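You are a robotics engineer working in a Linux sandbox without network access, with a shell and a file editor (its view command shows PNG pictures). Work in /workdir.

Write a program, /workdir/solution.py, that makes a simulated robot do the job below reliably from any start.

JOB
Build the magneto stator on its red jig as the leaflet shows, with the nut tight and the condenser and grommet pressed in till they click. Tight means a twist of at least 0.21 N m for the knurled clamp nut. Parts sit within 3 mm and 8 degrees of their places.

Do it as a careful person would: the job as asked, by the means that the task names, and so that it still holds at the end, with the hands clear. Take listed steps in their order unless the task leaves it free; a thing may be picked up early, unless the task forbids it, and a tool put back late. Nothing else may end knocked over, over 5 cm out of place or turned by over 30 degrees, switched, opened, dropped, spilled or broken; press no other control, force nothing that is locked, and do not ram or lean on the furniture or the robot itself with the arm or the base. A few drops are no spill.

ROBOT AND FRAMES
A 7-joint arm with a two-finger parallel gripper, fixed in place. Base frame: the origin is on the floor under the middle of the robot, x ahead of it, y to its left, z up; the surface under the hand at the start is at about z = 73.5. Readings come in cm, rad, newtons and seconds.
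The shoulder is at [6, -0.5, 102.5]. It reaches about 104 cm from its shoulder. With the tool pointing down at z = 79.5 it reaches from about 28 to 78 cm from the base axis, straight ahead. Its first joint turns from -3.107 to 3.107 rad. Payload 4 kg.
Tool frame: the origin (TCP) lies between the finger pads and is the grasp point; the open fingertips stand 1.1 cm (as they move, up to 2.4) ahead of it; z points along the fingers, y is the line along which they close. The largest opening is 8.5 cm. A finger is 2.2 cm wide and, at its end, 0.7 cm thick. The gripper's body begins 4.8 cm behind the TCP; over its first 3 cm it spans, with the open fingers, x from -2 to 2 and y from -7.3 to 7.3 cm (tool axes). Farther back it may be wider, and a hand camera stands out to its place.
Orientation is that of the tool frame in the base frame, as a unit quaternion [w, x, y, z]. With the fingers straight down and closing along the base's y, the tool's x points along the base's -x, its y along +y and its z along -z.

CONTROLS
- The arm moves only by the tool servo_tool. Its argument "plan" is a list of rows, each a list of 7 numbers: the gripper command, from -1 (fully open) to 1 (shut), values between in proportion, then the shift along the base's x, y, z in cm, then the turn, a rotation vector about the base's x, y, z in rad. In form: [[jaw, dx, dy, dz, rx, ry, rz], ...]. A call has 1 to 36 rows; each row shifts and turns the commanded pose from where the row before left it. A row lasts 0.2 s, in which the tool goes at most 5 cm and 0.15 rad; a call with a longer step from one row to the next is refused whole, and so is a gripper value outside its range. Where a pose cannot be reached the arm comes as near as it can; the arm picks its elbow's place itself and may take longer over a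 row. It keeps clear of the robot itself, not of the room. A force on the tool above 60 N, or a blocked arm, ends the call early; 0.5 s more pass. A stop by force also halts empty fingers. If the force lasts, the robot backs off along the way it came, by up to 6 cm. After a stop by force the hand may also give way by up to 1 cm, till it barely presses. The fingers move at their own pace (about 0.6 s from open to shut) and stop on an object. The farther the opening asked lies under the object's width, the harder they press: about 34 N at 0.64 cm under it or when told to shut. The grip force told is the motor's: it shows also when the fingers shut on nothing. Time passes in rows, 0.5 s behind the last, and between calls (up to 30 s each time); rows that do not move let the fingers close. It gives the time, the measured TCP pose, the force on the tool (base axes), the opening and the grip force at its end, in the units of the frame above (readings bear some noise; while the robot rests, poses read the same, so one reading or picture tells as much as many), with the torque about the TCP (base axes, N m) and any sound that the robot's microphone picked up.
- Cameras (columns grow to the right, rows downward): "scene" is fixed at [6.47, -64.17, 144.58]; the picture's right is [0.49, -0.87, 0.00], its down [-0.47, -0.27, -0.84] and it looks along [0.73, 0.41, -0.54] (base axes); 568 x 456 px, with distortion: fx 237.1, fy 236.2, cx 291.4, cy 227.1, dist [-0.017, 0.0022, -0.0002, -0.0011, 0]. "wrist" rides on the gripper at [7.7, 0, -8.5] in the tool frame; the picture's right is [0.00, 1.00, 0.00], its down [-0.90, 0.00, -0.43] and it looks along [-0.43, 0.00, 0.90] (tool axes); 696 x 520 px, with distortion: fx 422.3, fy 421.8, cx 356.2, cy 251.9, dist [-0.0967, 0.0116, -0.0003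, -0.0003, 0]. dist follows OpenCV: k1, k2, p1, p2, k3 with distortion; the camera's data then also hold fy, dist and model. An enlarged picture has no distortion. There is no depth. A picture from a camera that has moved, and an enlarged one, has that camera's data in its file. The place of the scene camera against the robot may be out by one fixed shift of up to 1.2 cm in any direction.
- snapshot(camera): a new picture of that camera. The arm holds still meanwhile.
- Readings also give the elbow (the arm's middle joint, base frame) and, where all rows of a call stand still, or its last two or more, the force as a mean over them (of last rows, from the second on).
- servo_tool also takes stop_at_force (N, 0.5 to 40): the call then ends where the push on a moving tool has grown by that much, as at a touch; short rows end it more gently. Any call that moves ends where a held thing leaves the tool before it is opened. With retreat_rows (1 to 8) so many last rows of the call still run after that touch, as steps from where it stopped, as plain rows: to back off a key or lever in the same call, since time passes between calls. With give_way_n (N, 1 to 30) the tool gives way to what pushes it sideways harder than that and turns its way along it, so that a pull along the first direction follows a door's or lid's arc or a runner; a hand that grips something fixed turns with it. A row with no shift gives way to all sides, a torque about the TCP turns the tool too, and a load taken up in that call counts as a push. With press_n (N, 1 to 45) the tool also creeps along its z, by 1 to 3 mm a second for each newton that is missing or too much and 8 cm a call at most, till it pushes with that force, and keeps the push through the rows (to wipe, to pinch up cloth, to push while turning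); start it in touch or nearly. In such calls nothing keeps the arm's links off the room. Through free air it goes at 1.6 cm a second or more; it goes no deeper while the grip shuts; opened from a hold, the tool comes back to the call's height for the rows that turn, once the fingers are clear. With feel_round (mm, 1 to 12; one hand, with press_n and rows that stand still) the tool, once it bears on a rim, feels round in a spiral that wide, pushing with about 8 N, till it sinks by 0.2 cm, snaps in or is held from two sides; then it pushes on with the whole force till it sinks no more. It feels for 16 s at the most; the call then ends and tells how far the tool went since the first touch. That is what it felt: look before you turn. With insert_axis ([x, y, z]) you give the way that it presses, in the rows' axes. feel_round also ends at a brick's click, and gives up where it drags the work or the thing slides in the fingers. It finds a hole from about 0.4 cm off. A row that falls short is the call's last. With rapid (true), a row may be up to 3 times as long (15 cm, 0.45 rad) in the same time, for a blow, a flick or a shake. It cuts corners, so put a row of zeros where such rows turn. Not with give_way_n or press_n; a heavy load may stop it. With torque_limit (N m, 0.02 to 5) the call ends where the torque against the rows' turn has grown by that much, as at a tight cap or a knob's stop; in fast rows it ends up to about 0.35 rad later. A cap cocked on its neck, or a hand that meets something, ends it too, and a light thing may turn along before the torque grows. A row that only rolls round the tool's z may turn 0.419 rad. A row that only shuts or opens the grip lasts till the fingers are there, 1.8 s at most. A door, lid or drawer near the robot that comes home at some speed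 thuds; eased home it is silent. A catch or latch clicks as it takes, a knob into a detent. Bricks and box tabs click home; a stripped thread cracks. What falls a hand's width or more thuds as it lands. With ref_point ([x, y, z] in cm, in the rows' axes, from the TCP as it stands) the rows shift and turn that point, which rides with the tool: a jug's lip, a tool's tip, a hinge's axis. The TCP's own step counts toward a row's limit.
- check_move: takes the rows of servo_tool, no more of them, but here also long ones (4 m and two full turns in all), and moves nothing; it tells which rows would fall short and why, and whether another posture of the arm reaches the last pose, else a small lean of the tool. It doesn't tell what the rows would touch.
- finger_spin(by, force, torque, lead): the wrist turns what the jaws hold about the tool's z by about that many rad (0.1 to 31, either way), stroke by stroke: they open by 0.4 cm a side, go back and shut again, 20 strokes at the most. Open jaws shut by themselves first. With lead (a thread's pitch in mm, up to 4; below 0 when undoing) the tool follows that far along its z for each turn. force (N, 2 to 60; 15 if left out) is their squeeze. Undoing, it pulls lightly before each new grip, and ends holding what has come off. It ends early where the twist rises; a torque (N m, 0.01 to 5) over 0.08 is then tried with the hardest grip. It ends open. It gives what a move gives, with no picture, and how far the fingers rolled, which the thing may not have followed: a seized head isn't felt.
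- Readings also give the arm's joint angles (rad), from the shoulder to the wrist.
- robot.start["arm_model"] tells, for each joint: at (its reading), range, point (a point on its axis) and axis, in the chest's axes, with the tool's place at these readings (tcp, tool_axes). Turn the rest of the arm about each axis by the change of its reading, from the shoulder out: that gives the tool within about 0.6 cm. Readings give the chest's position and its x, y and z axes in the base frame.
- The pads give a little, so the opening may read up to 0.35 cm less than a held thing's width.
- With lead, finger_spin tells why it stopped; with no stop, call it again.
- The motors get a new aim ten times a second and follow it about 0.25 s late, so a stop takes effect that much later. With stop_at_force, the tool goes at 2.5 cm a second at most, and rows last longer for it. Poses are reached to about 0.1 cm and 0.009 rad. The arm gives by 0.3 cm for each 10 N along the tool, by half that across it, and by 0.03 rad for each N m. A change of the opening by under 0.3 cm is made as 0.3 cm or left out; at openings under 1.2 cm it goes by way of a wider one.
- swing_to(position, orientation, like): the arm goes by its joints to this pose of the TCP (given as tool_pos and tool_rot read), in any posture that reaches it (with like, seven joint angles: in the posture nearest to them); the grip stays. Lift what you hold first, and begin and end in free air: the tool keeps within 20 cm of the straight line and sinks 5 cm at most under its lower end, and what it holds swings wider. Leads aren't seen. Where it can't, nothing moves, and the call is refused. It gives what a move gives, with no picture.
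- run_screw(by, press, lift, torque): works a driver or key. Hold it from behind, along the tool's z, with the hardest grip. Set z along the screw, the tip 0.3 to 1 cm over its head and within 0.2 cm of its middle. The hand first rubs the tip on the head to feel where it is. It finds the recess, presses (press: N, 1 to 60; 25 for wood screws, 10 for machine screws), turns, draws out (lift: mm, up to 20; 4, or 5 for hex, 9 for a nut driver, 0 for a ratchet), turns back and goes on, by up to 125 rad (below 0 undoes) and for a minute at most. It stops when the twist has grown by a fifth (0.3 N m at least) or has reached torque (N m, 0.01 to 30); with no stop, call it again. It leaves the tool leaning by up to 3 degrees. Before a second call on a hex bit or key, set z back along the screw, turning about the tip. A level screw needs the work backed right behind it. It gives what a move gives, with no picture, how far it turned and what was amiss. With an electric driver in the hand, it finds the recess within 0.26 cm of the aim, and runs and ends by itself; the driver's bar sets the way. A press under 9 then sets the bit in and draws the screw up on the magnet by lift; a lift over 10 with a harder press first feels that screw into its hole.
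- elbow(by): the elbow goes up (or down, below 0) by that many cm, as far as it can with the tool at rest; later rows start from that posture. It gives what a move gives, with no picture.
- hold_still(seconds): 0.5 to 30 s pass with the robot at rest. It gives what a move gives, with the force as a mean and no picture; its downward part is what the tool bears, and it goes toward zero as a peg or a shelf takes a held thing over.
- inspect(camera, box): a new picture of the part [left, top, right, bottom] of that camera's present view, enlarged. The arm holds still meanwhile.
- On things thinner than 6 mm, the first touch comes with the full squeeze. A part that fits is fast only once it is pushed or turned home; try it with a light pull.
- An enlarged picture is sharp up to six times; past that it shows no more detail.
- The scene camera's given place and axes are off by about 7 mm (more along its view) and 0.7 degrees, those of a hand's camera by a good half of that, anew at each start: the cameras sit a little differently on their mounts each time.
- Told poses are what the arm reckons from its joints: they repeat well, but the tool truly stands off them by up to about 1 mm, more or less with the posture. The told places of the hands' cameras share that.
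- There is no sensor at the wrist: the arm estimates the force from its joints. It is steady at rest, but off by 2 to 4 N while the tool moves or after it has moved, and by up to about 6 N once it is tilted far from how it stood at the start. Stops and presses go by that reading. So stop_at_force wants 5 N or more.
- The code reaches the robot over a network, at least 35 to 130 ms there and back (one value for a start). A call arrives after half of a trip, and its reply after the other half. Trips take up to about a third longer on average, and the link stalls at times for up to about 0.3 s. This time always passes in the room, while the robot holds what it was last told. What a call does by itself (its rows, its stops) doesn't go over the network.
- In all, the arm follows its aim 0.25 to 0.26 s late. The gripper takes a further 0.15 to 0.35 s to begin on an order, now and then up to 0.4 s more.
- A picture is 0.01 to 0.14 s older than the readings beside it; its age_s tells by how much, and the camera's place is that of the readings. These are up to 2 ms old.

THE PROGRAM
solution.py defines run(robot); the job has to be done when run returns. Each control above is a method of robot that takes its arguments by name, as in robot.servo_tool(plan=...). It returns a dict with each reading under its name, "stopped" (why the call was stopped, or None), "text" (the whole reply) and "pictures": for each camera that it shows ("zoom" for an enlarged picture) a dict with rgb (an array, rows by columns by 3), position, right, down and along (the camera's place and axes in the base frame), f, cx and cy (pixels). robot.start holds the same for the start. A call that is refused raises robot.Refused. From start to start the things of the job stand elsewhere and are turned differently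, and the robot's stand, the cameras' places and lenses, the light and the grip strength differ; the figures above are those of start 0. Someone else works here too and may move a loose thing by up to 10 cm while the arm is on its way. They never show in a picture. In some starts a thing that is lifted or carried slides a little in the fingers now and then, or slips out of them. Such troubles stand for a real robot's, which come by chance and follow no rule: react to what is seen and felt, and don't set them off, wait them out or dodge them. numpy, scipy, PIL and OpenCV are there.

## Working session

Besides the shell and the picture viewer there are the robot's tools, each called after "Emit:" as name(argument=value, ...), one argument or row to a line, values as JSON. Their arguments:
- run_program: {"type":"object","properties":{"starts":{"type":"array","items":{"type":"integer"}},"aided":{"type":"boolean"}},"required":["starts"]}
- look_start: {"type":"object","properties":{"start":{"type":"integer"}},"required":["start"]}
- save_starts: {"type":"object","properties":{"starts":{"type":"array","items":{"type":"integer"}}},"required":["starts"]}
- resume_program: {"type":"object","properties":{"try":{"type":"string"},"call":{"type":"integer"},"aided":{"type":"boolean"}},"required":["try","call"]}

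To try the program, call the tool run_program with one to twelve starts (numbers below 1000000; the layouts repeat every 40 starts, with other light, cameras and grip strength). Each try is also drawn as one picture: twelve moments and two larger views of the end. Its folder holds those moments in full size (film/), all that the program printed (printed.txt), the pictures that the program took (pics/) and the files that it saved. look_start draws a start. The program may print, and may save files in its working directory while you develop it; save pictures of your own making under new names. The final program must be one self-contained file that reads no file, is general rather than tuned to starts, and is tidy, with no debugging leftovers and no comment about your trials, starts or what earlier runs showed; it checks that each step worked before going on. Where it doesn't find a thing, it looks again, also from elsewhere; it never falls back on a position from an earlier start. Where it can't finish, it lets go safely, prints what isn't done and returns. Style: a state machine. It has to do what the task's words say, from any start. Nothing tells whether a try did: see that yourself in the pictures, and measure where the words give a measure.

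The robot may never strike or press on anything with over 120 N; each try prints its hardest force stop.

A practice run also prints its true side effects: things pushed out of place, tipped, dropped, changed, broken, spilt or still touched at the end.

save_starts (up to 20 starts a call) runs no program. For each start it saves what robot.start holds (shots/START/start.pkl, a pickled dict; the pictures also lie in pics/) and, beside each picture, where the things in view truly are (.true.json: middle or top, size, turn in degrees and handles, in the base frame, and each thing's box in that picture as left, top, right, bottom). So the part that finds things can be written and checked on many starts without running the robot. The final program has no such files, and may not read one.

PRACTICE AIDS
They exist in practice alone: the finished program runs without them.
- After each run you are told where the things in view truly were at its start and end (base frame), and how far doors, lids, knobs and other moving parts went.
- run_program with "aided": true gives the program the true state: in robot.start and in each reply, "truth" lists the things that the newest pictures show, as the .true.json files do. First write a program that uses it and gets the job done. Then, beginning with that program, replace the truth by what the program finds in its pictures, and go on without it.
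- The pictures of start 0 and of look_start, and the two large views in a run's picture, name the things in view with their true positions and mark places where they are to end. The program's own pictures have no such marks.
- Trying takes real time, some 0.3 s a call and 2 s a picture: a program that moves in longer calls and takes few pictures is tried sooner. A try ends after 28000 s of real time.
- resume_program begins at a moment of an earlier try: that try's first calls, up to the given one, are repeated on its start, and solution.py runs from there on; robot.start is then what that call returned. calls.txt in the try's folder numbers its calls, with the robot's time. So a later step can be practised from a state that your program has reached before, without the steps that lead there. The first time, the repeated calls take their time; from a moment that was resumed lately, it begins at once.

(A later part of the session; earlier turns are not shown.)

```bash
cd /workdir && cat src/00_head.py src/10_geo.py src/20_things.py
```

```text
import math
from collections import Counter
from contextlib import suppress
from functools import cached_property, lru_cache
from itertools import product

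import cv2
import numpy as np
from scipy.ndimage import gaussian_filter
from scipy.spatial.transform import Rotation

PI = np.pi
cv2.setNumThreads(1)
# ---------------------------------------------------------------- frames (4 x 4, cm and rad)

EX, EY, EZ = np.eye(3)


def frame(pos=(0, 0, 0), turn=(0, 0, 0)):
    T = np.eye(4)
    T[:3, :3] = cv2.Rodrigues(np.array(turn, float))[0]
    T[:3, 3] = pos
    return T


def shift(x=0.0, y=0.0, z=0.0):
    return frame((x, y, z))


def rot_x(a):
    return frame(turn=(a, 0, 0))


def rot_y(a):
    return frame(turn=(0, a, 0))


def rot_z(a):
    return frame(turn=(0, 0, a))


SPINS = [rot_z(k * PI / 12) for k in range(24)]


def inv(T):
    return np.linalg.inv(T)


def apply(T, pts):
    return np.asarray(pts, float) @ T[:3, :3].T + T[:3, 3]


def turn_of(T):
    return Rotation.from_matrix(T[:3, :3]).as_rotvec()


def moved(T, by):
    return frame(by) @ T


def turned(T, turn, about=None):
    """T turned by a rotation vector in outer axes, about a point (its origin if left out)."""
    about = T[:3, 3] if about is None else np.asarray(about)
    return frame(about, turn) @ frame(-about) @ T


def norm(v):
    return np.linalg.norm(v, axis=-1)


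def unit(v):
    return v / np.maximum(norm(v), 1e-12)[..., None]


def cross(a, b):
    return np.array([a[1] * b[2] - a[2] * b[1], a[2] * b[0] - a[0] * b[2], a[0] * b[1] - a[1] * b[0]])


def wrap(a):
    return (a + PI) % (2 * PI) - PI


def turn_between(a, b):
    """The shortest rotation vector that takes direction a to direction b."""
    axis = np.cross(a, b)
    if norm(axis) < 1e-9:
        axis = np.cross(a, EX if abs(a[0]) < 0.9 else EY)
    return unit(axis) * np.arctan2(norm(np.cross(a, b)), np.dot(a, b))


def stepped(pose, step):
    return pose @ frame(step[:3], step[3:])


def step_between(a, b):
    change = inv(a) @ b
    return np.r_[change[:3, 3], turn_of(change)]


def gap(A, B):
    """Distance and angle between two frames."""
    return norm(A[:3, 3] - B[:3, 3]), norm(turn_of(inv(A) @ B))


# ---------------------------------------------------------------- solid models

def circle(r, n=None):
    """An outline: the directions of its sides' normals and their distances from the middle."""
    n = n or (64 if r > 3 else 32 if r > 0.5 else 20)
    return np.arange(n) * 2 * PI / n, np.full(n, r * (1 - (PI / n) ** 2 / 6))


def hexagon(flats):
    return (np.arange(6) + 0.5) * PI / 3, np.full(6, flats / 2)


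def rect(a, b, r=0.0):
    ang = np.arange(20 if r else 4) * 2 * PI / (20 if r else 4)
    return ang, np.abs(np.cos(ang)) * (a / 2 - r) + np.abs(np.sin(ang)) * (b / 2 - r) + r


class Loft:
    """A convex solid: an outline swept along z through rings (z, inset), less convex holes."""

    def __init__(self, stuff, outline, rings, at=None, holes=(), edged=True):
        self.stuff, self.holes, self.edged = stuff, holes, edged
        at = np.eye(4) if at is None else at
        rings = np.array([r if isinstance(r, tuple) else (r, 0.0) for r in rings], float)
        ang, dist = outline
        side = np.c_[np.cos(ang), np.sin(ang)]
        pairs = np.stack([np.roll(side, 1, 0), side], 1)
        verts = []
        for z, inset in rings:
            xy = np.linalg.solve(pairs, (np.c_[np.roll(dist, 1), dist] - inset)[..., None])[..., 0]
            verts.append(np.c_[xy, np.full(len(xy), z)])
        bands = [unit(np.c_[side * dz, np.full(len(side), di)]) for dz, di in np.diff(rings, axis=0)]
        self.verts = apply(at, np.array(verts))
        self.bands = np.array(bands) @ at[:3, :3].T
        self.axis = at[:3, 2]
        self.normals = np.vstack([*self.bands, -self.axis, self.axis])
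        corners = self.verts.reshape(-1, 3)
        self.offsets = (corners @ self.normals.T).max(0)
        self.middle = (corners.min(0) + corners.max(0)) / 2
        self.radius = norm(corners - self.middle).max()

    def edges(self):
        """Rows of both ends of each edge and the normals of the two faces that meet there."""
        cap = np.tile(self.axis, (self.verts.shape[1], 1))
        faces = [-cap, *self.bands, cap]
        rows = [np.hstack([v, np.roll(v, -1, 0), faces[k], faces[k + 1]])
                for k, v in enumerate(self.verts)]
        rows += [np.hstack([self.verts[k], self.verts[k + 1], np.roll(b, 1, 0), b])
                 for k, b in enumerate(self.bands)]
        return np.vstack(rows)

    def span(self, eye, rays, grow=0.0):
        """Where each ray from the eye enters and leaves the convex hull."""
        speed = rays @ self.normals.T
        speed[np.abs(speed) < 1e-9] = 1e-9
        t = (self.offsets + grow - self.normals @ eye) / speed
        return np.where(speed < 0, t, -1e9).max(1), np.where(speed > 0, t, 1e9).min(1)

    def hit(self, eye, rays, shrink=0.0):
        """How far along each unit ray the solid is met (inf: it is missed)."""
        out = np.full(len(rays), np.inf)
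        to = self.middle - eye
        near = np.flatnonzero(to @ to - (rays @ to) ** 2 < self.radius ** 2)
        if len(near):
            first, last = self.span(eye, rays[near], -shrink)
            for hole in self.holes:
                begin, end = hole.span(eye, rays[near], shrink + 1e-4)
                first = np.where((begin <= first) & (first < end), end, first)
            out[near] = np.where((first < last) & (first > 0), first, np.inf)
        return out

    def distance(self, pts):
        """A lower bound of each point's distance from the convex hull, below 0 inside it."""
        return (pts @ self.normals.T - self.offsets).max(-1)


class Model:
    """A rigid thing made of lofts, with points sampled along its edges."""

    def __init__(self, lofts, pitch=0.1, marks=()):
        self.lofts = lofts
        self.corners = np.vstack([s.verts.reshape(-1, 3) for s in lofts])
        self.middle = (self.corners.min(0) + self.corners.max(0)) / 2
        self.radius = norm(self.corners - self.middle).max()
        rows = [s.edges() for s in lofts if s.edged]
        rows += [h.edges() for s in lofts for h in s.holes if h.edged]
        for outline, at in marks:
            flat = Loft(None, outline, [-1, 0], at).edges()
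            rows.append(flat[len(outline[0]):2 * len(outline[0])])
        a, b, left, right = np.split(np.vstack(rows), 4, axis=1)
        count = np.ceil(norm(b - a) / pitch - 0.013).astype(int)
        k = np.repeat(np.arange(len(a)), count)
        part = (np.concatenate([np.arange(n) for n in count]) + 0.5) / count[k]
        self.pts = a[k] + (b - a)[k] * part[:, None]
        self.along = unit(b - a)[k]
        self.length = norm(b - a)[k] / count[k]
        self.left, self.right = left[k], right[k]
        self.sharp = (self.left * self.right).sum(1) < np.cos(np.radians(28))

    def cast(self, eye, rays, shrink=0.0):
        """Depth of each ray's first hit, and the number of the loft that it meets."""
        depth = np.array([s.hit(eye, rays, shrink) for s in self.lofts])
        return depth.min(0), depth.argmin(0)

    @cached_property
    def skin(self):
        """Evenly spread surface points: places, normals, areas and the numbers of their lofts."""
        rng, hits = np.random.default_rng(0), []
        for way in unit(rng.standard_normal((60, 3))):
            spots = np.cross(way, rng.standard_normal((250, 3)))
            spots = unit(spots) * np.sqrt(rng.random((250, 1))) * self.radius
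            eye = self.middle + way * 200
            rays = unit(self.middle + spots - eye)
            depth, loft = self.cast(eye, rays)
            met = np.isfinite(depth)
            hits.append(np.c_[eye + rays[met] * depth[met, None], loft[met]])
        hits, rows = np.vstack(hits), []
        for k, loft in enumerate(self.lofts):
            pts = hits[hits[:, 3] == k, :3]
            pts = pts[loft.distance(pts) > -0.01]
            away, owner, chosen = np.full(len(pts), np.inf), np.zeros(len(pts), int), []
            for n in range(min(len(pts), 6 + 150 * len(pts) // len(hits))):
                chosen.append(pts[away.argmax()])
                new = norm(pts - chosen[-1])
                owner[new < away], away = n, np.minimum(away, new)
            for point, count in zip(chosen, np.bincount(owner) * max(1, 0.03 * len(hits) / (len(pts) + 1))):
                normal = loft.normals[(loft.normals @ point - loft.offsets).argmax()]
                rows.append([*point, *normal, count * 4 * PI * self.radius ** 2 / (60 * 250), k])
        rows = np.array(rows, np.float32)
        return rows[:, :3], rows[:, 3:6], rows[:, 6], rows[:, 7].astype(int)

    def hides(self, eye, pts, margin=0.0):
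        """Which points lie behind this thing, as seen from the eye."""
        to = pts - eye
        return self.cast(eye, unit(to), 0.004 - margin)[0] < norm(to) - 0.02

    def seen_edges(self, eye):
        """Numbers of the edge points that show: creases and the silhouette."""
        to = eye - self.pts
        rim = ((to * self.left).sum(1) > 0) != ((to * self.right).sum(1) > 0)
        idx = np.flatnonzero(self.sharp | rim)
        return idx[~self.hides(eye, self.pts[idx])]


# ---------------------------------------------------------------- the things of the job (cm)

def disc(stuff, r, rings, at=None, holes=(), edged=True):
    return Loft(stuff, circle(r), rings, at, holes, edged)


def box(stuff, a, b, rings, at=None, r=0.0, holes=(), edged=True):
    return Loft(stuff, rect(a, b, r), rings, at, holes, edged)


def hex_hole(top, edged=True):
    return Loft(None, hexagon(1.85), [0, top], edged=edged)


# The jig's frame: on the post's axis, on top of the grey disc, with the white triangle at -x.
TABLE_TOP = 73.5
BOARD_Z, TABLE_Z, STUD_TOP, RIM = -3.2, -4.2, 5.2, 7.2
TRIANGLE = shift(-4.62, 0, -1.2)
GROMMET_SEAT, CONDENSER_SEAT = shift(-3.0, 5.196), shift(3.0, -5.196)
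POLES = [rot_z(PI / 6 + k * PI / 3) for k in range(6)]
ALONG_X = rot_y(PI / 2)

JIG = Model([box('red', 11.17, 11.17, [-3.0, -1.22], r=1.2),
             disc('iron', 3.6, [-1.22, 0]),
             Loft('steel', hexagon(1.8), [0, 2.45, (3.18, 0.44)]),
             disc('steel', 0.4, [3.18, 5.0, (STUD_TOP, 0.09)]),
             disc('brass', 0.245, [0, 0.4, (0.58, 0.08)], shift(-2.8))], 0.15,
            marks=[((np.radians([0, 120, 240]), np.full(3, 0.43)), TRIANGLE)])


BOARD = Model([box('board', 27, 64, [TABLE_Z, BOARD_Z], shift(2))], 0.5)
RACK_HOLES = [shift(5, -11 - 3.6 * k, -2.85) for k in range(6)]
FIXTURES = Model([box('beech', 2.18, 20.17, [BOARD_Z, -1.6], shift(5, -20),
                      holes=[disc(None, 0.245, [0, 1.25], at) for at in RACK_HOLES]),
                  box('beech', 2.2, 2.2, [BOARD_Z, -2.3], shift(11.5, -28.5)),
                  box('beech', 2.0, 2.0, [BOARD_Z, -2.4], shift(-6.5, 27.5))], 0.3)

ROOM_ALOFT = disc(None, RIM, [0, 2.5]).verts.reshape(-1, 3)

# Room that the test rig, its leads and the rag take up beside the board.
CLUTTER = Model([box(None, 30, 22, [TABLE_Z, -2.8], shift(22.5, -49.2)),
                 box(None, 28, 20, [TABLE_Z, 3], shift(22.5, -50.5)),
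                 box(None, 12, 21, [TABLE_Z, 22], shift(32, -49.5)),
                 box(None, 24, 18, [TABLE_Z, -2], shift(-4, -51)),
                 box(None, 28, 21, [TABLE_Z, 8], shift(1, 48.5))], 30)

# The leaflet's frame: on the table, in the middle of its lower edge; it leans back along x.
LEAFLET = Model([box('paper', 0.02, 42, [0, 30], shift(z=0.33) @ rot_y(0.52))], 0.4)
LEAFLET_STAND = Model([box('paper', 20, 42.4, [-0.2, 30.2], shift(-0.15, 0, 0.33) @ rot_y(0.52) @ shift(10))], 9)


def plate_model():
    pins = [shift(-6.12, y) for y in (-0.6, 0.6)] + [shift(6.12, y) for y in (-0.9, 0.9)]
    holes = [hex_hole(0.3, False), disc(None, 0.37, [0, 0.3], shift(-2.8)),
             disc(None, 0.53, [0, 0.3], GROMMET_SEAT, edged=False)]
    return Model([disc('alu', RIM, [0, 0.3], holes=holes),
                  disc('alu', 1.8, [0.3, 1.2], holes=[hex_hole(1.2)]),
                  disc('alu', 0.83, [0.3, 0.6], GROMMET_SEAT, [disc(None, 0.53, [0, 0.6], GROMMET_SEAT)]),
                  disc('alu', 1.04, [0.3, 0.97], CONDENSER_SEAT, [disc(None, 0.87, [0.3, 0.97], CONDENSER_SEAT)]),
                  *[disc('steel', 0.185, [0.3, 1.0, (1.15, 0.07)], at) for at in pins],
                  disc('blue', 0.5, [0.3, 0.305], shift(0, 6.4)),
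                  disc('green', 0.5, [0.3, 0.305], shift(0, -6.4))], 0.15)


def core_model():
    poles = [box('iron', 1.0, 1.39, [2.65, 5.22, (5.51, 0.13)], at @ shift(z=0.5) @ ALONG_X,
                 holes=[disc(None, 0.215, [0, 1], at @ shift(4.91))]) for at in POLES]
    return Model([Loft('iron', hexagon(5.3), [0, 1], holes=[hex_hole(1, False)]),
                  disc('iron', 1.6, [1, 2], holes=[hex_hole(2)]), *poles], 0.12)


def coil_model(wire):
    bore, tunnel = (box(None, 1.11, 1.51, [-0.75, 0.75], ALONG_X, edged=e) for e in (True, False))
    return Model([box('black', 2.18, 2.78, [-0.75, -0.66], ALONG_X, 0.43, [bore]),
                  box('black', 2.18, 2.78, [0.66, 0.75], ALONG_X, 0.43, [tunnel]),
                  box(wire, 2.0, 2.6, [-0.66, 0.66], ALONG_X, 0.5, [tunnel], edged=False)])


def block_model(stuff, length, height, r, pitch, top):
    holes = [disc(None, 0.233, [0, height], shift(0, y)) for y in (-pitch, pitch)]
    return Model([box(stuff, 1.29, length, [0, height], r=r, holes=holes), top], 0.07)


def pinch(z, width, a, b, turn=np.eye(4)):
    """Two faces to hold: a tool frame between them, their distance and their half sizes in it."""
    return shift(z=z) @ turn @ rot_y(PI), width, a, b


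class Kind:
    """A kind of part; its z axis points up when it is built in.

    rests: (the part's axis that points down, quarter turns from upright) for each way it can lie;
    same: turns about its middle that leave it the same, besides any about z for a round part;
    body: the number of the loft that the fingers hold.
    """

    def __init__(self, name, model, pinches, rests, same=(), is_round=False, body=0):
        self.name, self.model, self.pinches, self.is_round = name, model, pinches, is_round
        self.same = [turned(np.eye(4), turn, model.middle) for turn in [(0, 0, 0), *same]]
        self.rests, self.body = rests, model.lofts[body]
        self.is_wide = model.radius > 4

    def ways_to_lie(self, down):
        """All of its rests; a round part is rolled so that its side faces along down."""
        spin = rot_z(np.arctan2(down[1], down[0]) * self.is_round)
        ways = [((spin @ same)[:3, :3] @ axis, flips) for axis, flips in self.rests for same in self.same]
        return [way for k, way in enumerate(ways) if all(way[0] @ axis < 0.9 for axis, _ in ways[:k])]

    def rest_near(self, down):
        return max(self.ways_to_lie(down), key=lambda way: way[0] @ down)


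UPRIGHT, ON_SIDE, ON_END, INVERTED = (-EZ, 0), (EX, 1), (EY, 1), (EZ, 2)
LEANING = unit(np.array([0.86, 0, -0.51]))
HALF_TURNS = PI * np.eye(3)
ACROSS_X, ACROSS_Z = rot_z(PI / 2), rot_x(PI / 2)

PLATE = Kind('back plate', plate_model(), [pinch(0.75, 3.6, 0, 0.45)], [UPRIGHT], body=1)
CORE = Kind('core', core_model(), [pinch(1.5, 3.2, 0, 0.5)], [UPRIGHT],
            [k * PI / 3 * EZ for k in range(1, 6)], body=1)
WASHER = Kind('washer', Model([disc('steel', 1.39, [0, 0.4], holes=[disc(None, 0.48, [0, 0.4])])]),
              [pinch(0.2, 2.78, 0, 0.2)], [UPRIGHT], HALF_TURNS[:1], True)
NUT = Kind('nut', Model([disc('brass', 1.465, [(0.3, 0.06), 0.37, 1.34, (1.4, 0.06)],
                              holes=[disc(None, 0.43, [0.3, 1.4])]),
                         disc('brass', 1.01, [0, 0.3], holes=[disc(None, 0.52, [0, 0.3])])]),
           [pinch(0.87, 3.0, 0, 0.5), pinch(0.7, 1.4, 0.75, 0.75, ACROSS_Z)],
           [UPRIGHT, ON_SIDE, INVERTED], is_round=True)
BLUE_COIL, GREEN_COIL, COPPER_COIL = COILS = [
    Kind(wire + ' coil', coil_model(wire),
         [pinch(0, 2.8, 0.72, 0.75), pinch(0, 1.5, 1.2, 1.0, ACROSS_X), pinch(0, 2.2, 0.72, 1.05, ACROSS_Z)],
         [UPRIGHT, ON_SIDE, ON_END], HALF_TURNS, body=2) for wire in ('blue', 'green', 'copper')]
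PEG = Kind('peg', Model([disc('white', 0.2, [(0, 0.04), 0.1, 1.25]),
                         disc('white', 0.6, [1.25, 2.08, (2.2, 0.07)])], 0.07),
           [pinch(1.7, 1.2, 0, 0.43), pinch(1.1, 2.2, 0.15, 0.15, ACROSS_Z)], [UPRIGHT, ON_SIDE, INVERTED], is_round=True, body=1)
TERMINAL = Kind('terminal block',
                block_model('yellow', 2.39, 1.3, 0.2, 0.6, box('brass', 0.8, 0.1, [1.3, 1.9])),
                [pinch(0.65, 1.29, 1.0, 0.62, ACROSS_X), pinch(0.65, 2.39, 0.45, 0.62),
                 pinch(0.95, 1.9, 0.4, 0.2, ACROSS_Z)],
                [UPRIGHT, ON_SIDE, ON_END], HALF_TURNS[2:])
PICKUP = Kind('pickup', block_model('black', 2.79, 1.4, 0.3, 0.9, disc('steel', 0.3, [1.4, 1.48])),
              [pinch(0.7, 1.29, 1.1, 0.67, ACROSS_X), pinch(0.7, 2.79, 0.35, 0.67),
               pinch(0.74, 1.48, 0.3, 0.3, ACROSS_Z)],
              [UPRIGHT, ON_SIDE, ON_END, INVERTED], HALF_TURNS[2:])
GROMMET = Kind('grommet', Model([disc('black', 0.5, [(0, 0.09), 0.18, 0.63]),
                                 disc('black', 0.85, [(0.63, 0.09), 0.75, 1.45, (1.55, 0.09)],
                                      holes=[disc(None, 0.25, [0.9, 1.55])])], 0.07),
               [pinch(1.1, 1.7, 0, 0.35), pinch(0.775, 1.55, 0.3, 0.3, ACROSS_Z)],
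               [UPRIGHT, ON_SIDE, INVERTED], is_round=True, body=1)
CONDENSER = Kind('condenser', Model([disc('chrome', 0.8, [(0, 0.12), 0.1, 2.48, (2.58, 0.12)]),
                                     disc('red', 0.65, [2.58, 2.63]),
                                     disc('brass', 0.15, [2.63, 3.0])], 0.08),
                 [pinch(1.7, 1.6, 0, 0.75), pinch(1.5, 3.0, 0.2, 0.2, ACROSS_Z)], [UPRIGHT, ON_SIDE], is_round=True)
KINDS = [PLATE, CORE, WASHER, NUT, *COILS, PEG, TERMINAL, PICKUP, GROMMET, CONDENSER]


class Part:
    """A part and its pose. One found in pictures also has a score for the find, the share of its
    edges that showed, the number of views, and the kinds that it might be as well."""

    score, support, views, rivals = np.inf, 1.0, 2, ()

    def __init__(self, kind, pose):
        self.kind, self.pose = kind, pose

    @property
    def middle(self):
        return apply(self.pose, self.kind.model.middle)

    @property
    def flips(self):
        """The quarter turns that it takes to set the part upright."""
        return self.kind.rest_near(-self.pose[2, :3])[1]

    @property
    def solid(self):
        return self.kind.model, self.pose

    def takes_in(self, point):
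        point = apply(inv(self.pose), point)
        return min(loft.distance(point) for loft in self.kind.model.lofts) < 0.3

    def like(self, pose):
        """Of the poses in which the part looks as it does now, the one nearest to the given one."""
        options = [self.pose @ same for same in self.kind.same]
        if self.kind.is_round:
            spins = [(inv(T) @ pose)[:2, :2] for T in options]
            options = [T @ rot_z(np.arctan2(s[1, 0] - s[0, 1], s[0, 0] + s[1, 1]))
                       for T, s in zip(options, spins)]
        return min(options, key=lambda T: gap(T, pose)[1])

    def miss(self, pose):
        """How far the part's middle and its axes are from that pose."""
        return norm(self.middle - apply(pose, self.kind.model.middle)), gap(self.like(pose), pose)[1]


class Seat(Part):
    """A part's place on its carrier.

    The part goes in along way (in its own axes) and is engaged for the last run of it. It is let
    go with spare left to go, where the fingers have no room for the rest; the hand may lean by
    tilt. A seat is tried once its part has been put in, locked once that has clicked or is
    tight, and filled once it has been checked.
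    """

    def __init__(self, kind, carrier, at, run, spare=0.0, way=-EZ, tilt=0.2):
        self.kind, self.carrier, self.at = kind, carrier, at
        self.tried = self.locked = self.filled = False
        self.run, self.spare, self.own_way, self.tilt = run, spare, way, tilt

    @property
    def pose(self):
        return self.carrier.pose @ self.at

    @pose.setter
    def pose(self, pose):
        self.at = inv(self.carrier.pose) @ pose

    @property
    def way(self):
        return self.pose[:3, :3] @ self.own_way

    def short(self, part):
        """How far the part still has to go in."""
        return (self.middle - part.middle) @ self.way

    def aside(self, part):
        return norm(part.middle - self.middle + self.short(part) * self.way)

    def engages(self, part):
        """Whether the part is somewhere on its way in."""
        return self.short(part) < self.run + 0.3 and self.aside(part) < 0.8

    def takes(self, part):
        """Whether the part is far enough in to be let go."""
        return self.short(part) < min(self.spare + 0.45, self.run - 0.25) and self.aside(part) < 0.3


def leaflet_steps(jig):
    """The seats in the order in which the leaflet fills them."""
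    plate = Seat(PLATE, jig, shift(), STUD_TOP, tilt=0.4)
    core = Seat(CORE, jig, shift(z=1.2), STUD_TOP - 1.2, tilt=0.4)
    coils = zip([BLUE_COIL, GREEN_COIL] + 4 * [COPPER_COIL], [POLES[k] for k in (1, 4, 0, 2, 3, 5)])
    return [plate, core, Seat(WASHER, core, shift(z=2.0), 2.0, 0.2),
            Seat(NUT, core, shift(z=2.4), 1.6, 0.7, tilt=0.03),
            *[Seat(kind, core, pole @ shift(3.4, 0, 0.5), 2.85, 1.3, -EX) for kind, pole in coils],
            *[Seat(PEG, core, pole @ shift(4.91, 0, -0.25), 1.25, 0.35) for pole in POLES],
            Seat(TERMINAL, plate, shift(-6.12, 0, 0.3), 0.9),
            Seat(PICKUP, plate, shift(6.12, 0, 0.3), 0.9),
            Seat(GROMMET, plate, GROMMET_SEAT @ shift(z=-0.03), 0.63),
            Seat(CONDENSER, plate, CONDENSER_SEAT @ shift(z=0.3), 0.6)]


# ---------------------------------------------------------------- the hand, in the tool's frame

OPEN = 8.5
CAMERA = frame((7.69, 0, -8.48), (0, -0.4448, 0)) @ rot_z(PI / 2)


def tip(width):
    """How far the fingertips stand ahead of the TCP at this opening."""
    return np.sqrt(5.715 ** 2 - (width / 2 - 0.5) ** 2) - 3.2


def finger_frames(width):
    """For each finger: the middle of its tip's inner edge, with y pointing outward."""
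    return [rot_z(a) @ shift(0, width / 2, tip(width)) for a in (0, PI)]


def finger_model():
    ang = np.r_[np.arange(9) * PI / 8, 1.5 * PI]
    outline = ang, np.r_[np.abs(np.cos(ang[:9])) * 0.68 - np.sin(ang[:9]) * 0.4 + 0.4, 3.74]
    across = rot_x(PI / 2)
    return Model([Loft('black', outline, [-0.155, 0], across),
                  Loft('pad', outline, [-0.667, -0.155], across),
                  box('black', 1.3, 0.72, [-5, -1.1, (-0.6, 0.1)], shift(0, 1.02), edged=False),
                  box('black', 3.9, 2.9, [-9, -3.9], shift(0, 1.6), edged=False)], 0.08)


FINGER = finger_model()


def shell(xs, ys, zs, pitch):
    """Points on the faces of a box."""
    axes = [np.linspace(a, b, int(np.ceil((b - a) / pitch)) + 1) for a, b in (xs, ys, zs)]
    pts = np.stack(np.meshgrid(*axes), -1).reshape(-1, 3)
    return pts[((pts == pts.min(0)) | (pts == pts.max(0))).any(1)]


HAND_BODY = np.vstack([shell((-2, 2), (-7.2, 7.2), (-8.5, -4.8), 1.4),
                       shell((-5.5, 3.9), (-2, 2), (-10.5, -6.5), 1.4),
                       shell((6.6, 9.6), (-1.4, 1.4), (-11, -8.1), 1.4),
                       shell((3.5, 9.6), (-3, 3), (-14, -11), 1.5),
                       *[np.c_[r * np.cos(np.arange(16) * PI / 8), r * np.sin(np.arange(16) * PI / 8), [z] * 16]
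                         for r, z in [(3.9, -8), (3.9, -10), *[(4.8, z) for z in range(-12, -38, -3)]]]])


@lru_cache(maxsize=64)
def finger_points(width, play):
    """Points on the room that the fingers take up from this opening to one wider by play a side."""
    back = [(x, np.interp(z, (0.5, 1.1, 4.9), (1.15, 1.4, 3.15)) + play, -z)
            for x in (-0.7, -0.35, 0, 0.35, 0.7) for z in np.arange(0.5, 5, 0.3)]
    pts = np.vstack([shell((-1.1, 1.1), (0.05, 0.72 + play), (-1.6, 0), 0.45),
                     shell((-1.1, 1.1), (0.05, 0.72 + play), (-3.8, -2.1), 0.75), back,
                     shell((-1.95, 1.95), (0.2, 3 + play), (-5, -3.9), 1.1)])
    return np.vstack([apply(at, pts) for at in finger_frames(width)])
```

```bash
cd /workdir && cat src/30_arm.py src/40_see.py
```

```text
# ---------------------------------------------------------------- the arm

DOWN = rot_y(PI)
MOST_TILT = 1.06
UPPER_ARM, FOREARM, HAND_LENGTH = 42.08, 31.43, 30.95


def upright(pos, yaw, lean=(0, 0, 0)):
    """A tool pose with the fingers down, turned by yaw and then leaned by a rotation vector."""
    return frame(pos, lean) @ rot_z(yaw) @ DOWN


def yaw_and_lean(T):
    lean = turn_between(-EZ, T[:3, 2])
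    flat = turned(T, -lean)
    return np.arctan2(-flat[1, 0], -flat[0, 0]), lean


def tilt_of(T):
    return np.arccos(np.clip(-T[2, 2], -1, 1))


class Arm:
    """Moves the tool, and keeps the newest readings and the pose that the motors aim at."""

    def __init__(self, robot):
        self.robot, self.asked, self.clicked = robot, OPEN, False
        joints = np.array(robot.start['arm_model']['point']) + robot.start['chest position']
        self.shoulder = np.r_[joints[0, :2], joints[1, 2]]
        self.read(robot.start)

    def read(self, reply):
        w, x, y, z = reply['tool_rot']
        self.pose = self.aim = frame(reply['tool_pos'], Rotation.from_quat([x, y, z, w]).as_rotvec())
        self.width = float(reply['grip_width'])
        self.force = np.array(reply['contact_force'], float)
        self.joints = reply['joint angles']
        roll = self.joints[6] + PI
        self.roll = roll + wrap(self.posture(self.pose)[3] - roll)
        self.stopped = reply['stopped']
        heard = reply.get('heard', '')
        self.clicked = (self.clicked or 'snap' in heard or 'click' in heard) and 'pop' not in heard
        return not self.stopped

    def call(self, control, **arguments):
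        return self.read(getattr(self.robot, control)(**arguments))

    def posture(self, T):
        """With the elbow up: the wrist's distance, its bend, its twist and its roll (0 to 2 pi)."""
        x, z = T[:3, 0], T[:3, 2]
        to = T[:3, 3] - HAND_LENGTH * z - self.shoulder
        far = math.hypot(*to)
        along = to / far
        side = np.array([-to[1], to[0], 0]) / math.hypot(*to[:2])
        foot = (UPPER_ARM ** 2 - FOREARM ** 2 + far ** 2) / (2 * far)
        fore = (far - foot) * along - math.sqrt(max(UPPER_ARM ** 2 - foot ** 2, 0)) * cross(along, side)
        hinge = cross(fore, z)
        size = math.hypot(*hinge) + 1e-9
        return (far, math.atan2(size, fore @ z), math.acos(side @ hinge / size),
                math.atan2(-x @ hinge, x @ cross(hinge, z)) % (2 * PI))

    def reaches(self, T):
        far, bend, twist, _ = self.posture(T)
        return 26 < far < 71.7 and 0.1 + 0.25 * twist < bend < 1.95 and twist < 1.8

    def passes(self, T):
        far, bend, twist, _ = self.posture(T)
        return 25 < far < 72.7 and 0.05 + 0.15 * twist < bend < 2.0 and twist < 1.9

    def awkward(self, T):
        """Grows as the pose nears the end of the last joint's range, or a stretched arm or wrist."""
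        far, bend, _, roll = self.posture(T)
        return 5 * max(abs(roll - PI) - 2.8, 0) + 0.3 * max(far - 68, 0) + 5 * max(0.6 - bend, 0)

    def roll_to(self, goal, roll):
        """The roll with which to arrive at the goal from this roll, and the effort of it."""
        end = self.posture(goal)[3]
        return min(((abs(e - roll) + 12 * max(abs(e - PI) - 2.95, 0), e)
                    for e in (end - 2 * PI, end, end + 2 * PI)))[::-1]

    def effort(self, goal):
        return self.roll_to(goal, self.roll)[1]

    def between(self, start, roll, goal):
        """The straight way to the goal that the last joint can follow, and the angle turned on it."""
        (yaw0, lean0), (yaw1, lean1) = yaw_and_lean(start), yaw_and_lean(goal)
        a, b = start[:3, 3], goal[:3, 3]
        bearings = [np.arctan2(*(p - self.shoulder)[1::-1]) for p in (a, b)]
        swing = self.roll_to(goal, roll)[0] - roll + bearings[1] - bearings[0]
        swing += wrap(yaw1 - yaw0 - swing)
        return (lambda s: upright(a + (b - a) * s, yaw0 + swing * s, lean0 + (lean1 - lean0) * s),
                np.hypot(swing, 1.2 * norm(lean1 - lean0)))

    def path(self, goals, state=None, step=4.6):
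        """Poses, a row apart, that lead through the goals."""
        (pose, roll), poses = state or (self.aim, self.roll), []
        for goal in goals:
            way, angle = self.between(pose, roll, goal)
            rows = max(gap(pose, goal)[0] / step, angle / 0.13)
            speeds = np.r_[0.5, np.ones(int(np.ceil(rows)) - 1), 0.5] if rows > 0.5 else np.ones(1)
            poses += [way(s) for s in np.cumsum(speeds) / speeds.sum()]
            pose, roll = goal, self.roll_to(goal, roll)[0]
        return poses

    def follow(self, poses, **options):
        """Runs through the poses; False if the move was stopped."""
        jaw = float(np.clip(1 - 2 * self.asked / OPEN, -1, 1))
        for k in range(0, len(poses), 36):
            some = poses[k:k + 36]
            rows = [[jaw, *np.r_[b[:3, 3] - a[:3, 3], turn_of(b @ inv(a))].round(5).tolist()]
                    for a, b in zip([self.aim, *some], some)]
            if not self.call('servo_tool', plan=rows, **options):
                return False
            off = step_between(some[-1], self.pose)
            if norm(off[:3]) < 0.25 and norm(off[3:]) < 0.03 and 'press_n' not in options:
                self.aim = stepped(some[-1], off * 0.2 * (norm(self.force) < 5))
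        return True

    def move(self, *goals, step=4.6, **options):
        return self.follow(self.path(goals, step=step), **options)

    def face_front(self):
        """Swings the arm round if its shoulder faces backward, where the first joint soon runs out."""
        bearing = np.arctan2(*(self.pose[:3, 3] - self.shoulder)[1::-1])
        if abs(self.joints[0] - bearing) > PI / 2:
            x, y, z, w = Rotation.from_matrix(self.pose[:3, :3]).as_quat()
            self.call('swing_to', position=self.pose[:3, 3].tolist(), orientation=[w, x, y, z],
                      like=[bearing, 0.4, 0, 1.4, 0, 1.3, self.posture(self.pose)[3] - PI])

    def creep(self, goal, force=6, step=0.12):
        """Moves slowly; returns whether something was met on the way."""
        return not self.move(goal, step=step, stop_at_force=force)

    def grip(self, width):
        """Opens or shuts the fingers to that width; 0 squeezes."""
        self.asked = width
        self.follow([self.aim])

    def feel(self):
        """Feels round for the hole that the held part bears beside, and pushes it down into it."""
        self.follow([self.aim] * 2, press_n=10, feel_round=2, insert_axis=[0, 0, -1])

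    def bear_down(self, force):
        """Keeps up a push straight down. A loaded arm gives outward, so it is aimed a little inward."""
        way = unit(0.25 * unit((self.shoulder - self.pose[:3, 3]) * (1, 1, 0)) - EZ)
        return self.follow([self.aim] * 4, press_n=force, insert_axis=way.tolist())

    def meets_twist(self, torque):
        """Whether a short, slow turn to the right meets that much torque."""
        self.follow([turned(self.aim, -0.02 * k * EZ) for k in range(1, 19)], torque_limit=torque)
        return 'torque' in str(self.stopped)


# ---------------------------------------------------------------- pictures and edge fitting

def camera_pose(picture):
    axes = np.array([picture['right'], picture['down'], picture['along']], float).T
    return frame(picture['position'], Rotation.from_matrix(axes).as_rotvec())


def sample(image, uv):
    """The image's values at pixel places of shape (rows, columns, 2)."""
    uv = uv.astype(np.float32)
    return cv2.remap(image, uv[..., 0], uv[..., 1], cv2.INTER_LINEAR, borderMode=cv2.BORDER_REPLICATE)


class View:
    """A picture without distortion, with the camera's pose and the hand's as it was taken."""

    def __init__(self, picture, pose, tool=None, width=OPEN):
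        self.rgb, self.f = picture['rgb'], picture['f']
        self.centre = np.array([picture['cx'], picture['cy']])
        self.size = np.array(self.rgb.shape[1::-1])
        self.pose, self.tool, self.width = pose, tool, width

    @cached_property
    def smooth(self):
        return cv2.GaussianBlur(self.rgb.astype(np.float32), (0, 0), 1.0)

    @property
    def eye(self):
        return self.pose[:3, 3]

    def fingers(self):
        return [(FINGER, self.tool @ at) for at in finger_frames(self.width)]

    def pixels(self, pts):
        q = apply(inv(self.pose), pts)
        return q[..., :2] / np.maximum(q[..., 2:], 0.1) * self.f + self.centre

    def rays(self, uv):
        flat = (np.asarray(uv, float) - self.centre) / self.f
        return unit(np.concatenate([flat, np.ones_like(flat[..., :1])], -1)) @ self.pose[:3, :3].T

    def ground(self, uv, z):
        """Where the rays through these pixels meet the level z."""
        rays = self.rays(uv)
        return self.eye + rays * (z - self.eye[2]) / np.minimum(rays[..., 2:], -1e-3)

    def inside(self, uv, margin=3):
        return ((uv > margin) & (uv < self.size - 1 - margin)).all(-1)

    def scale(self, point):
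        """Pixels for each cm at that point."""
        return self.f / max((point - self.eye) @ self.pose[:3, 2], 9.0)

    def clear(self, pts, others, margin=0.03):
        """Which points are in the picture and not behind one of the (model, pose) pairs."""
        free = self.inside(self.pixels(pts))
        for model, pose in others:
            back = inv(pose)
            free[free] = ~model.hides(apply(back, self.eye), apply(back, pts[free]), margin)
        return free


class Edges:
    """The picture's edges within reach (pixels) of a model's, sought along their normals."""

    def __init__(self, view, model, pose, reach, others):
        idx = model.seen_edges(apply(inv(pose), view.eye))
        idx = idx[view.clear(apply(pose, model.pts[idx]), others)]
        self.idx, p = idx, model.pts[idx]
        A = inv(view.pose) @ pose
        q, run = apply(A, p), model.along[idx] @ A[:3, :3].T
        flat, zoom = q[:, :2] / q[:, 2:], view.f / q[:, 2:]
        tangent = (run[:, :2] - flat * run[:, 2:]) * zoom
        self.length = model.length[idx] * norm(tangent) / zoom[:, 0]
        self.weight = np.minimum(model.length[idx] * norm(tangent) / 8, 1)
        tangent = unit(tangent)
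        normal = np.c_[-tangent[:, 1], tangent[:, 0]]
        pull = (np.c_[normal, -(normal * flat).sum(1)] * zoom) @ A[:3, :3]
        self.jacobian = np.c_[pull, np.cross(p, pull)]
        self.uv = flat * view.f + view.centre
        self.offset, self.strength = self.search(view.smooth, self.uv, normal, tangent, reach)

    @staticmethod
    def search(image, uv, normal, tangent, reach):
        """Places and strengths (0 to 1) of the steps in each profile."""
        if not len(uv):
            return np.zeros((0, 1)), np.zeros((0, 1))
        steps = np.arange(-int(reach) - 2, int(reach) + 3.0)
        line = uv[:, None] + normal[:, None] * steps[:, None]
        profile = sum(sample(image, line + tangent[:, None] * s) for s in (-1.5, 0, 1.5)) / 3
        change = (profile[:, 2:] - profile[:, :-2]) / 2
        slope, contrast = norm(change), norm(change / (profile[:, 1:-1] + 20))[:, 1:-1]
        before, here, after = slope[:, :-2], slope[:, 1:-1], slope[:, 2:]
        bulge = np.maximum(2 * here - before - after, 1e-9)
        sharp = np.maximum(contrast - 0.015, 0) * ((here > before) & (here >= after))
        return steps[2:-2] + np.clip((after - before) / (2 * bulge), -0.5, 0.5), sharp / (sharp + 0.05)

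    def match(self, step, spread):
        miss = self.offset - (self.jacobian @ step)[:, None]
        score = self.strength * np.exp(-0.5 * (miss / spread) ** 2)
        best = np.arange(len(score)), score.argmax(1)
        return self.offset[best], score[best]

    def votes(self, steps, spread):
        """How well the edges match after each of many steps."""
        some = slice(None, None, len(self.uv) // 200 + 1)
        count = self.strength.shape[1]
        near = np.exp(-0.5 * (np.subtract.outer(np.arange(count), np.arange(count)) / spread) ** 2)
        table = (np.float32(self.strength[some, :, None]) * np.float32(near)).max(1, initial=0)
        table = np.pad(table, ((0, 0), (1, 1))) * self.weight[some, None] * some.step
        at = np.clip(self.jacobian[some] @ steps.T + count // 2 + 1.5, 0, count + 1).astype(int)
        return np.take_along_axis(table, at, 1).sum(0)

    def terms(self, step, spread):
        """Normal equations for the model's shift and turn, in its own axes."""
        offset, score = self.match(step, spread)
        weighted = self.jacobian.T * (self.weight * score / max(spread, 1) ** 2)
        return weighted @ self.jacobian, weighted @ offset


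def carried(T):
    """Maps a small shift and turn in T's outer axes to the same in its own axes."""
    back = inv(T)
    R = back[:3, :3]
    return np.block([[R, np.cross(back[:3, 3], R.T).T], [np.zeros((3, 3)), R]])


def trust(pose, about, shifts, turns):
    """How firmly a pose is held, given its spread along and round the axes of the frame about."""
    to = carried(inv(pose) @ about)
    spread = np.r_[np.broadcast_to(shifts, 3), np.broadcast_to(turns, 3)]
    return to.T @ np.diag(spread ** -2.0) @ to


def best_step(sights, held, home, wide):
    """The step that draws the edges onto the pictures', against the pull (held, home) of the guess.

    A sight is (edges, reach in pixels, map from the step to its model's own step). A wide
    search first lets a cloud of trial steps close in on the best match.
    """
    step = np.zeros(len(held))
    if wide:
        rng, root = np.random.default_rng(0), np.linalg.cholesky(inv(held))
        best = step[None]
        for size, blur in ((1.0, 0.12), (0.4, 0.08), (0.15, 0.05), (0.06, 0.03)):
            steps = best[rng.integers(len(best), size=700)]
            steps = np.vstack([best, steps + size * rng.standard_normal(steps.shape) @ root.T])
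            votes = sum(e.votes(steps @ chain.T, max(reach * blur, 1.2)) for e, reach, chain in sights)
            best = steps[np.argsort(-votes + 0.5 * ((steps @ held) * steps).sum(1))[:int(4 + 30 * size)]]
        step = best[0]
    for part in (0.08, 0.05) if wide else (0.5, 0.35, 0.25, 0.17):
        matrix, vector = held, home
        for edges, reach, chain in sights:
            a, b = edges.terms(chain @ step, max(reach * part, 1.2))
            matrix, vector = matrix + chain.T @ a @ chain, vector + chain.T @ b
        step = np.linalg.solve(matrix, vector)
    return step


class Fit:
    """A model's pose, drawn onto the edges in some views from a guess that is off by up to reach."""

    def __init__(self, views, model, pose, reach, others=(), held=None):
        guess, middle = pose, pose @ frame(model.middle)
        held = trust(pose, middle, reach / 2, reach / 2 / model.radius) if held is None else held
        scales = [v.scale(middle[:3, 3]) for v in views]
        while True:
            pixels = reach * max(scales)
            sights = [(Edges(v, model, pose, max(reach * s, 3), [*v.fingers(), *others]),
                       max(reach * s, 3), np.eye(6)) for v, s in zip(views, scales)]
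            wide = pixels > 8 and pose is guess
            step = best_step(sights, held, held @ step_between(pose, guess), wide)
            pose, reach = stepped(pose, step), reach / (4 if wide else 2.5)
            if pixels <= 4:
                break
        self.pose, self.edges = pose, [sight[0] for sight in sights]
        self.scores = [e.match(step, 1.5)[1] for e in self.edges]
        length, score = np.concatenate([e.length for e in self.edges]), np.concatenate(self.scores)
        self.seen = length.sum()
        self.support = (length * (score > 0.15)).sum() / max(self.seen, 1e-6)


class Eyes:
    """The hand's camera: takes enlarged pictures and knows where it truly sits on the hand."""

    def __init__(self, arm):
        self.arm, self.lens = arm, arm.robot.start['pictures']['wrist']
        self.mount = CAMERA

    def snap(self, point=None, radius=0.0):
        """A view that takes in the radius round the point, or all that the camera sees."""
        size = np.array(self.lens['rgb'].shape[1::-1], float)
        middle, half = size / 2, size / 2
        if point is not None:
            q = apply(inv(self.arm.pose @ self.mount), point)
            flat = q[:2] / q[2]
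            middle = flat * (1 + self.lens['dist'][0] * (flat @ flat)) * self.lens['f']
            half = half * np.clip(radius / q[2] * self.lens['f'] / half[1], 1 / 6, 1)
            middle = np.clip(middle + (self.lens['cx'], self.lens['cy']), half, size - half)
        box = [int(round(v)) for v in (*(middle - half), *(middle + half))]
        picture = self.arm.robot.inspect(camera='wrist', box=box)['pictures']['zoom']
        tool = frame(self.arm.pose[:3, 3], turn_of(camera_pose(picture) @ inv(CAMERA)))
        return View(picture, tool @ self.mount, tool, self.arm.width)

    def viewpoint(self, point, yaw, distance, slant, side=0.0):
        """The tool pose that sees the point from that distance, slant from above and off to one side."""
        eye = point + distance * apply(rot_z(yaw), unit(np.array([-np.sin(slant), side, np.cos(slant)])))
        tool = upright((0, 0, 0), yaw) @ rot_y(-max(slant - 0.55, 0))
        return moved(tool, eye - (tool @ self.mount)[:3, 3])

    def calibrate(self, views, finger_views, jig):
        """Finds the camera's mount from views of the jig and the fingers; returns the jig's pose."""
        held = np.diag(np.r_[[0.4] * 3, [0.008] * 3, [2] * 3, 0.002, 0.002, 0.2] ** -2.0)
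        matrix, vector = held.copy(), np.zeros(12)
        for view in views:
            alone = Fit([view], JIG, jig, 1.5, held=trust(jig, jig, 0.6, (0.012, 0.012, 0.04)))
            chain = np.c_[-carried(inv(view.pose) @ jig), np.eye(6)]
            weighted = chain.T @ trust(jig, jig, 0.06, 0.005) * alone.support ** 4
            matrix, vector = matrix + weighted @ chain, vector + weighted @ step_between(jig, alone.pose)
        step = np.linalg.solve(matrix, vector)
        jig = self.remount(step, jig, views + finger_views)

        def sights(things, reach):
            return [(Edges(v, model, pose, max(reach * v.scale(pose[:3, 3]), 3), others),
                     max(reach * v.scale(pose[:3, 3]), 3),
                     np.c_[-carried(inv(v.pose) @ pose), np.eye(6) * (model is JIG)])
                    for v, model, pose, others in things]

        fingers = [(v, *finger, ()) for v in finger_views for finger in v.fingers()]
        loose = matrix / 9
        jig = self.remount(best_step(sights(fingers, 0.45), loose, np.zeros(12), True), jig,
                           views + finger_views)
        for reach in (0.15, 0.08, 0.04, 0.03):
            home = held @ np.r_[step_between(self.mount, CAMERA), 0, 0, 0, -jig[2, 1], jig[2, 0], 0]
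            both = sights([(v, JIG, jig, v.fingers()) for v in views], 2 * reach)
            both += sights(fingers, min(reach, 0.05))
            jig = self.remount(best_step(both, held, home, False), jig, views + finger_views)
        return jig

    def remount(self, step, jig, views):
        self.mount = stepped(self.mount, step[:6])
        for view in views:
            view.pose = view.tool @ self.mount
        return stepped(jig, step[6:])
```

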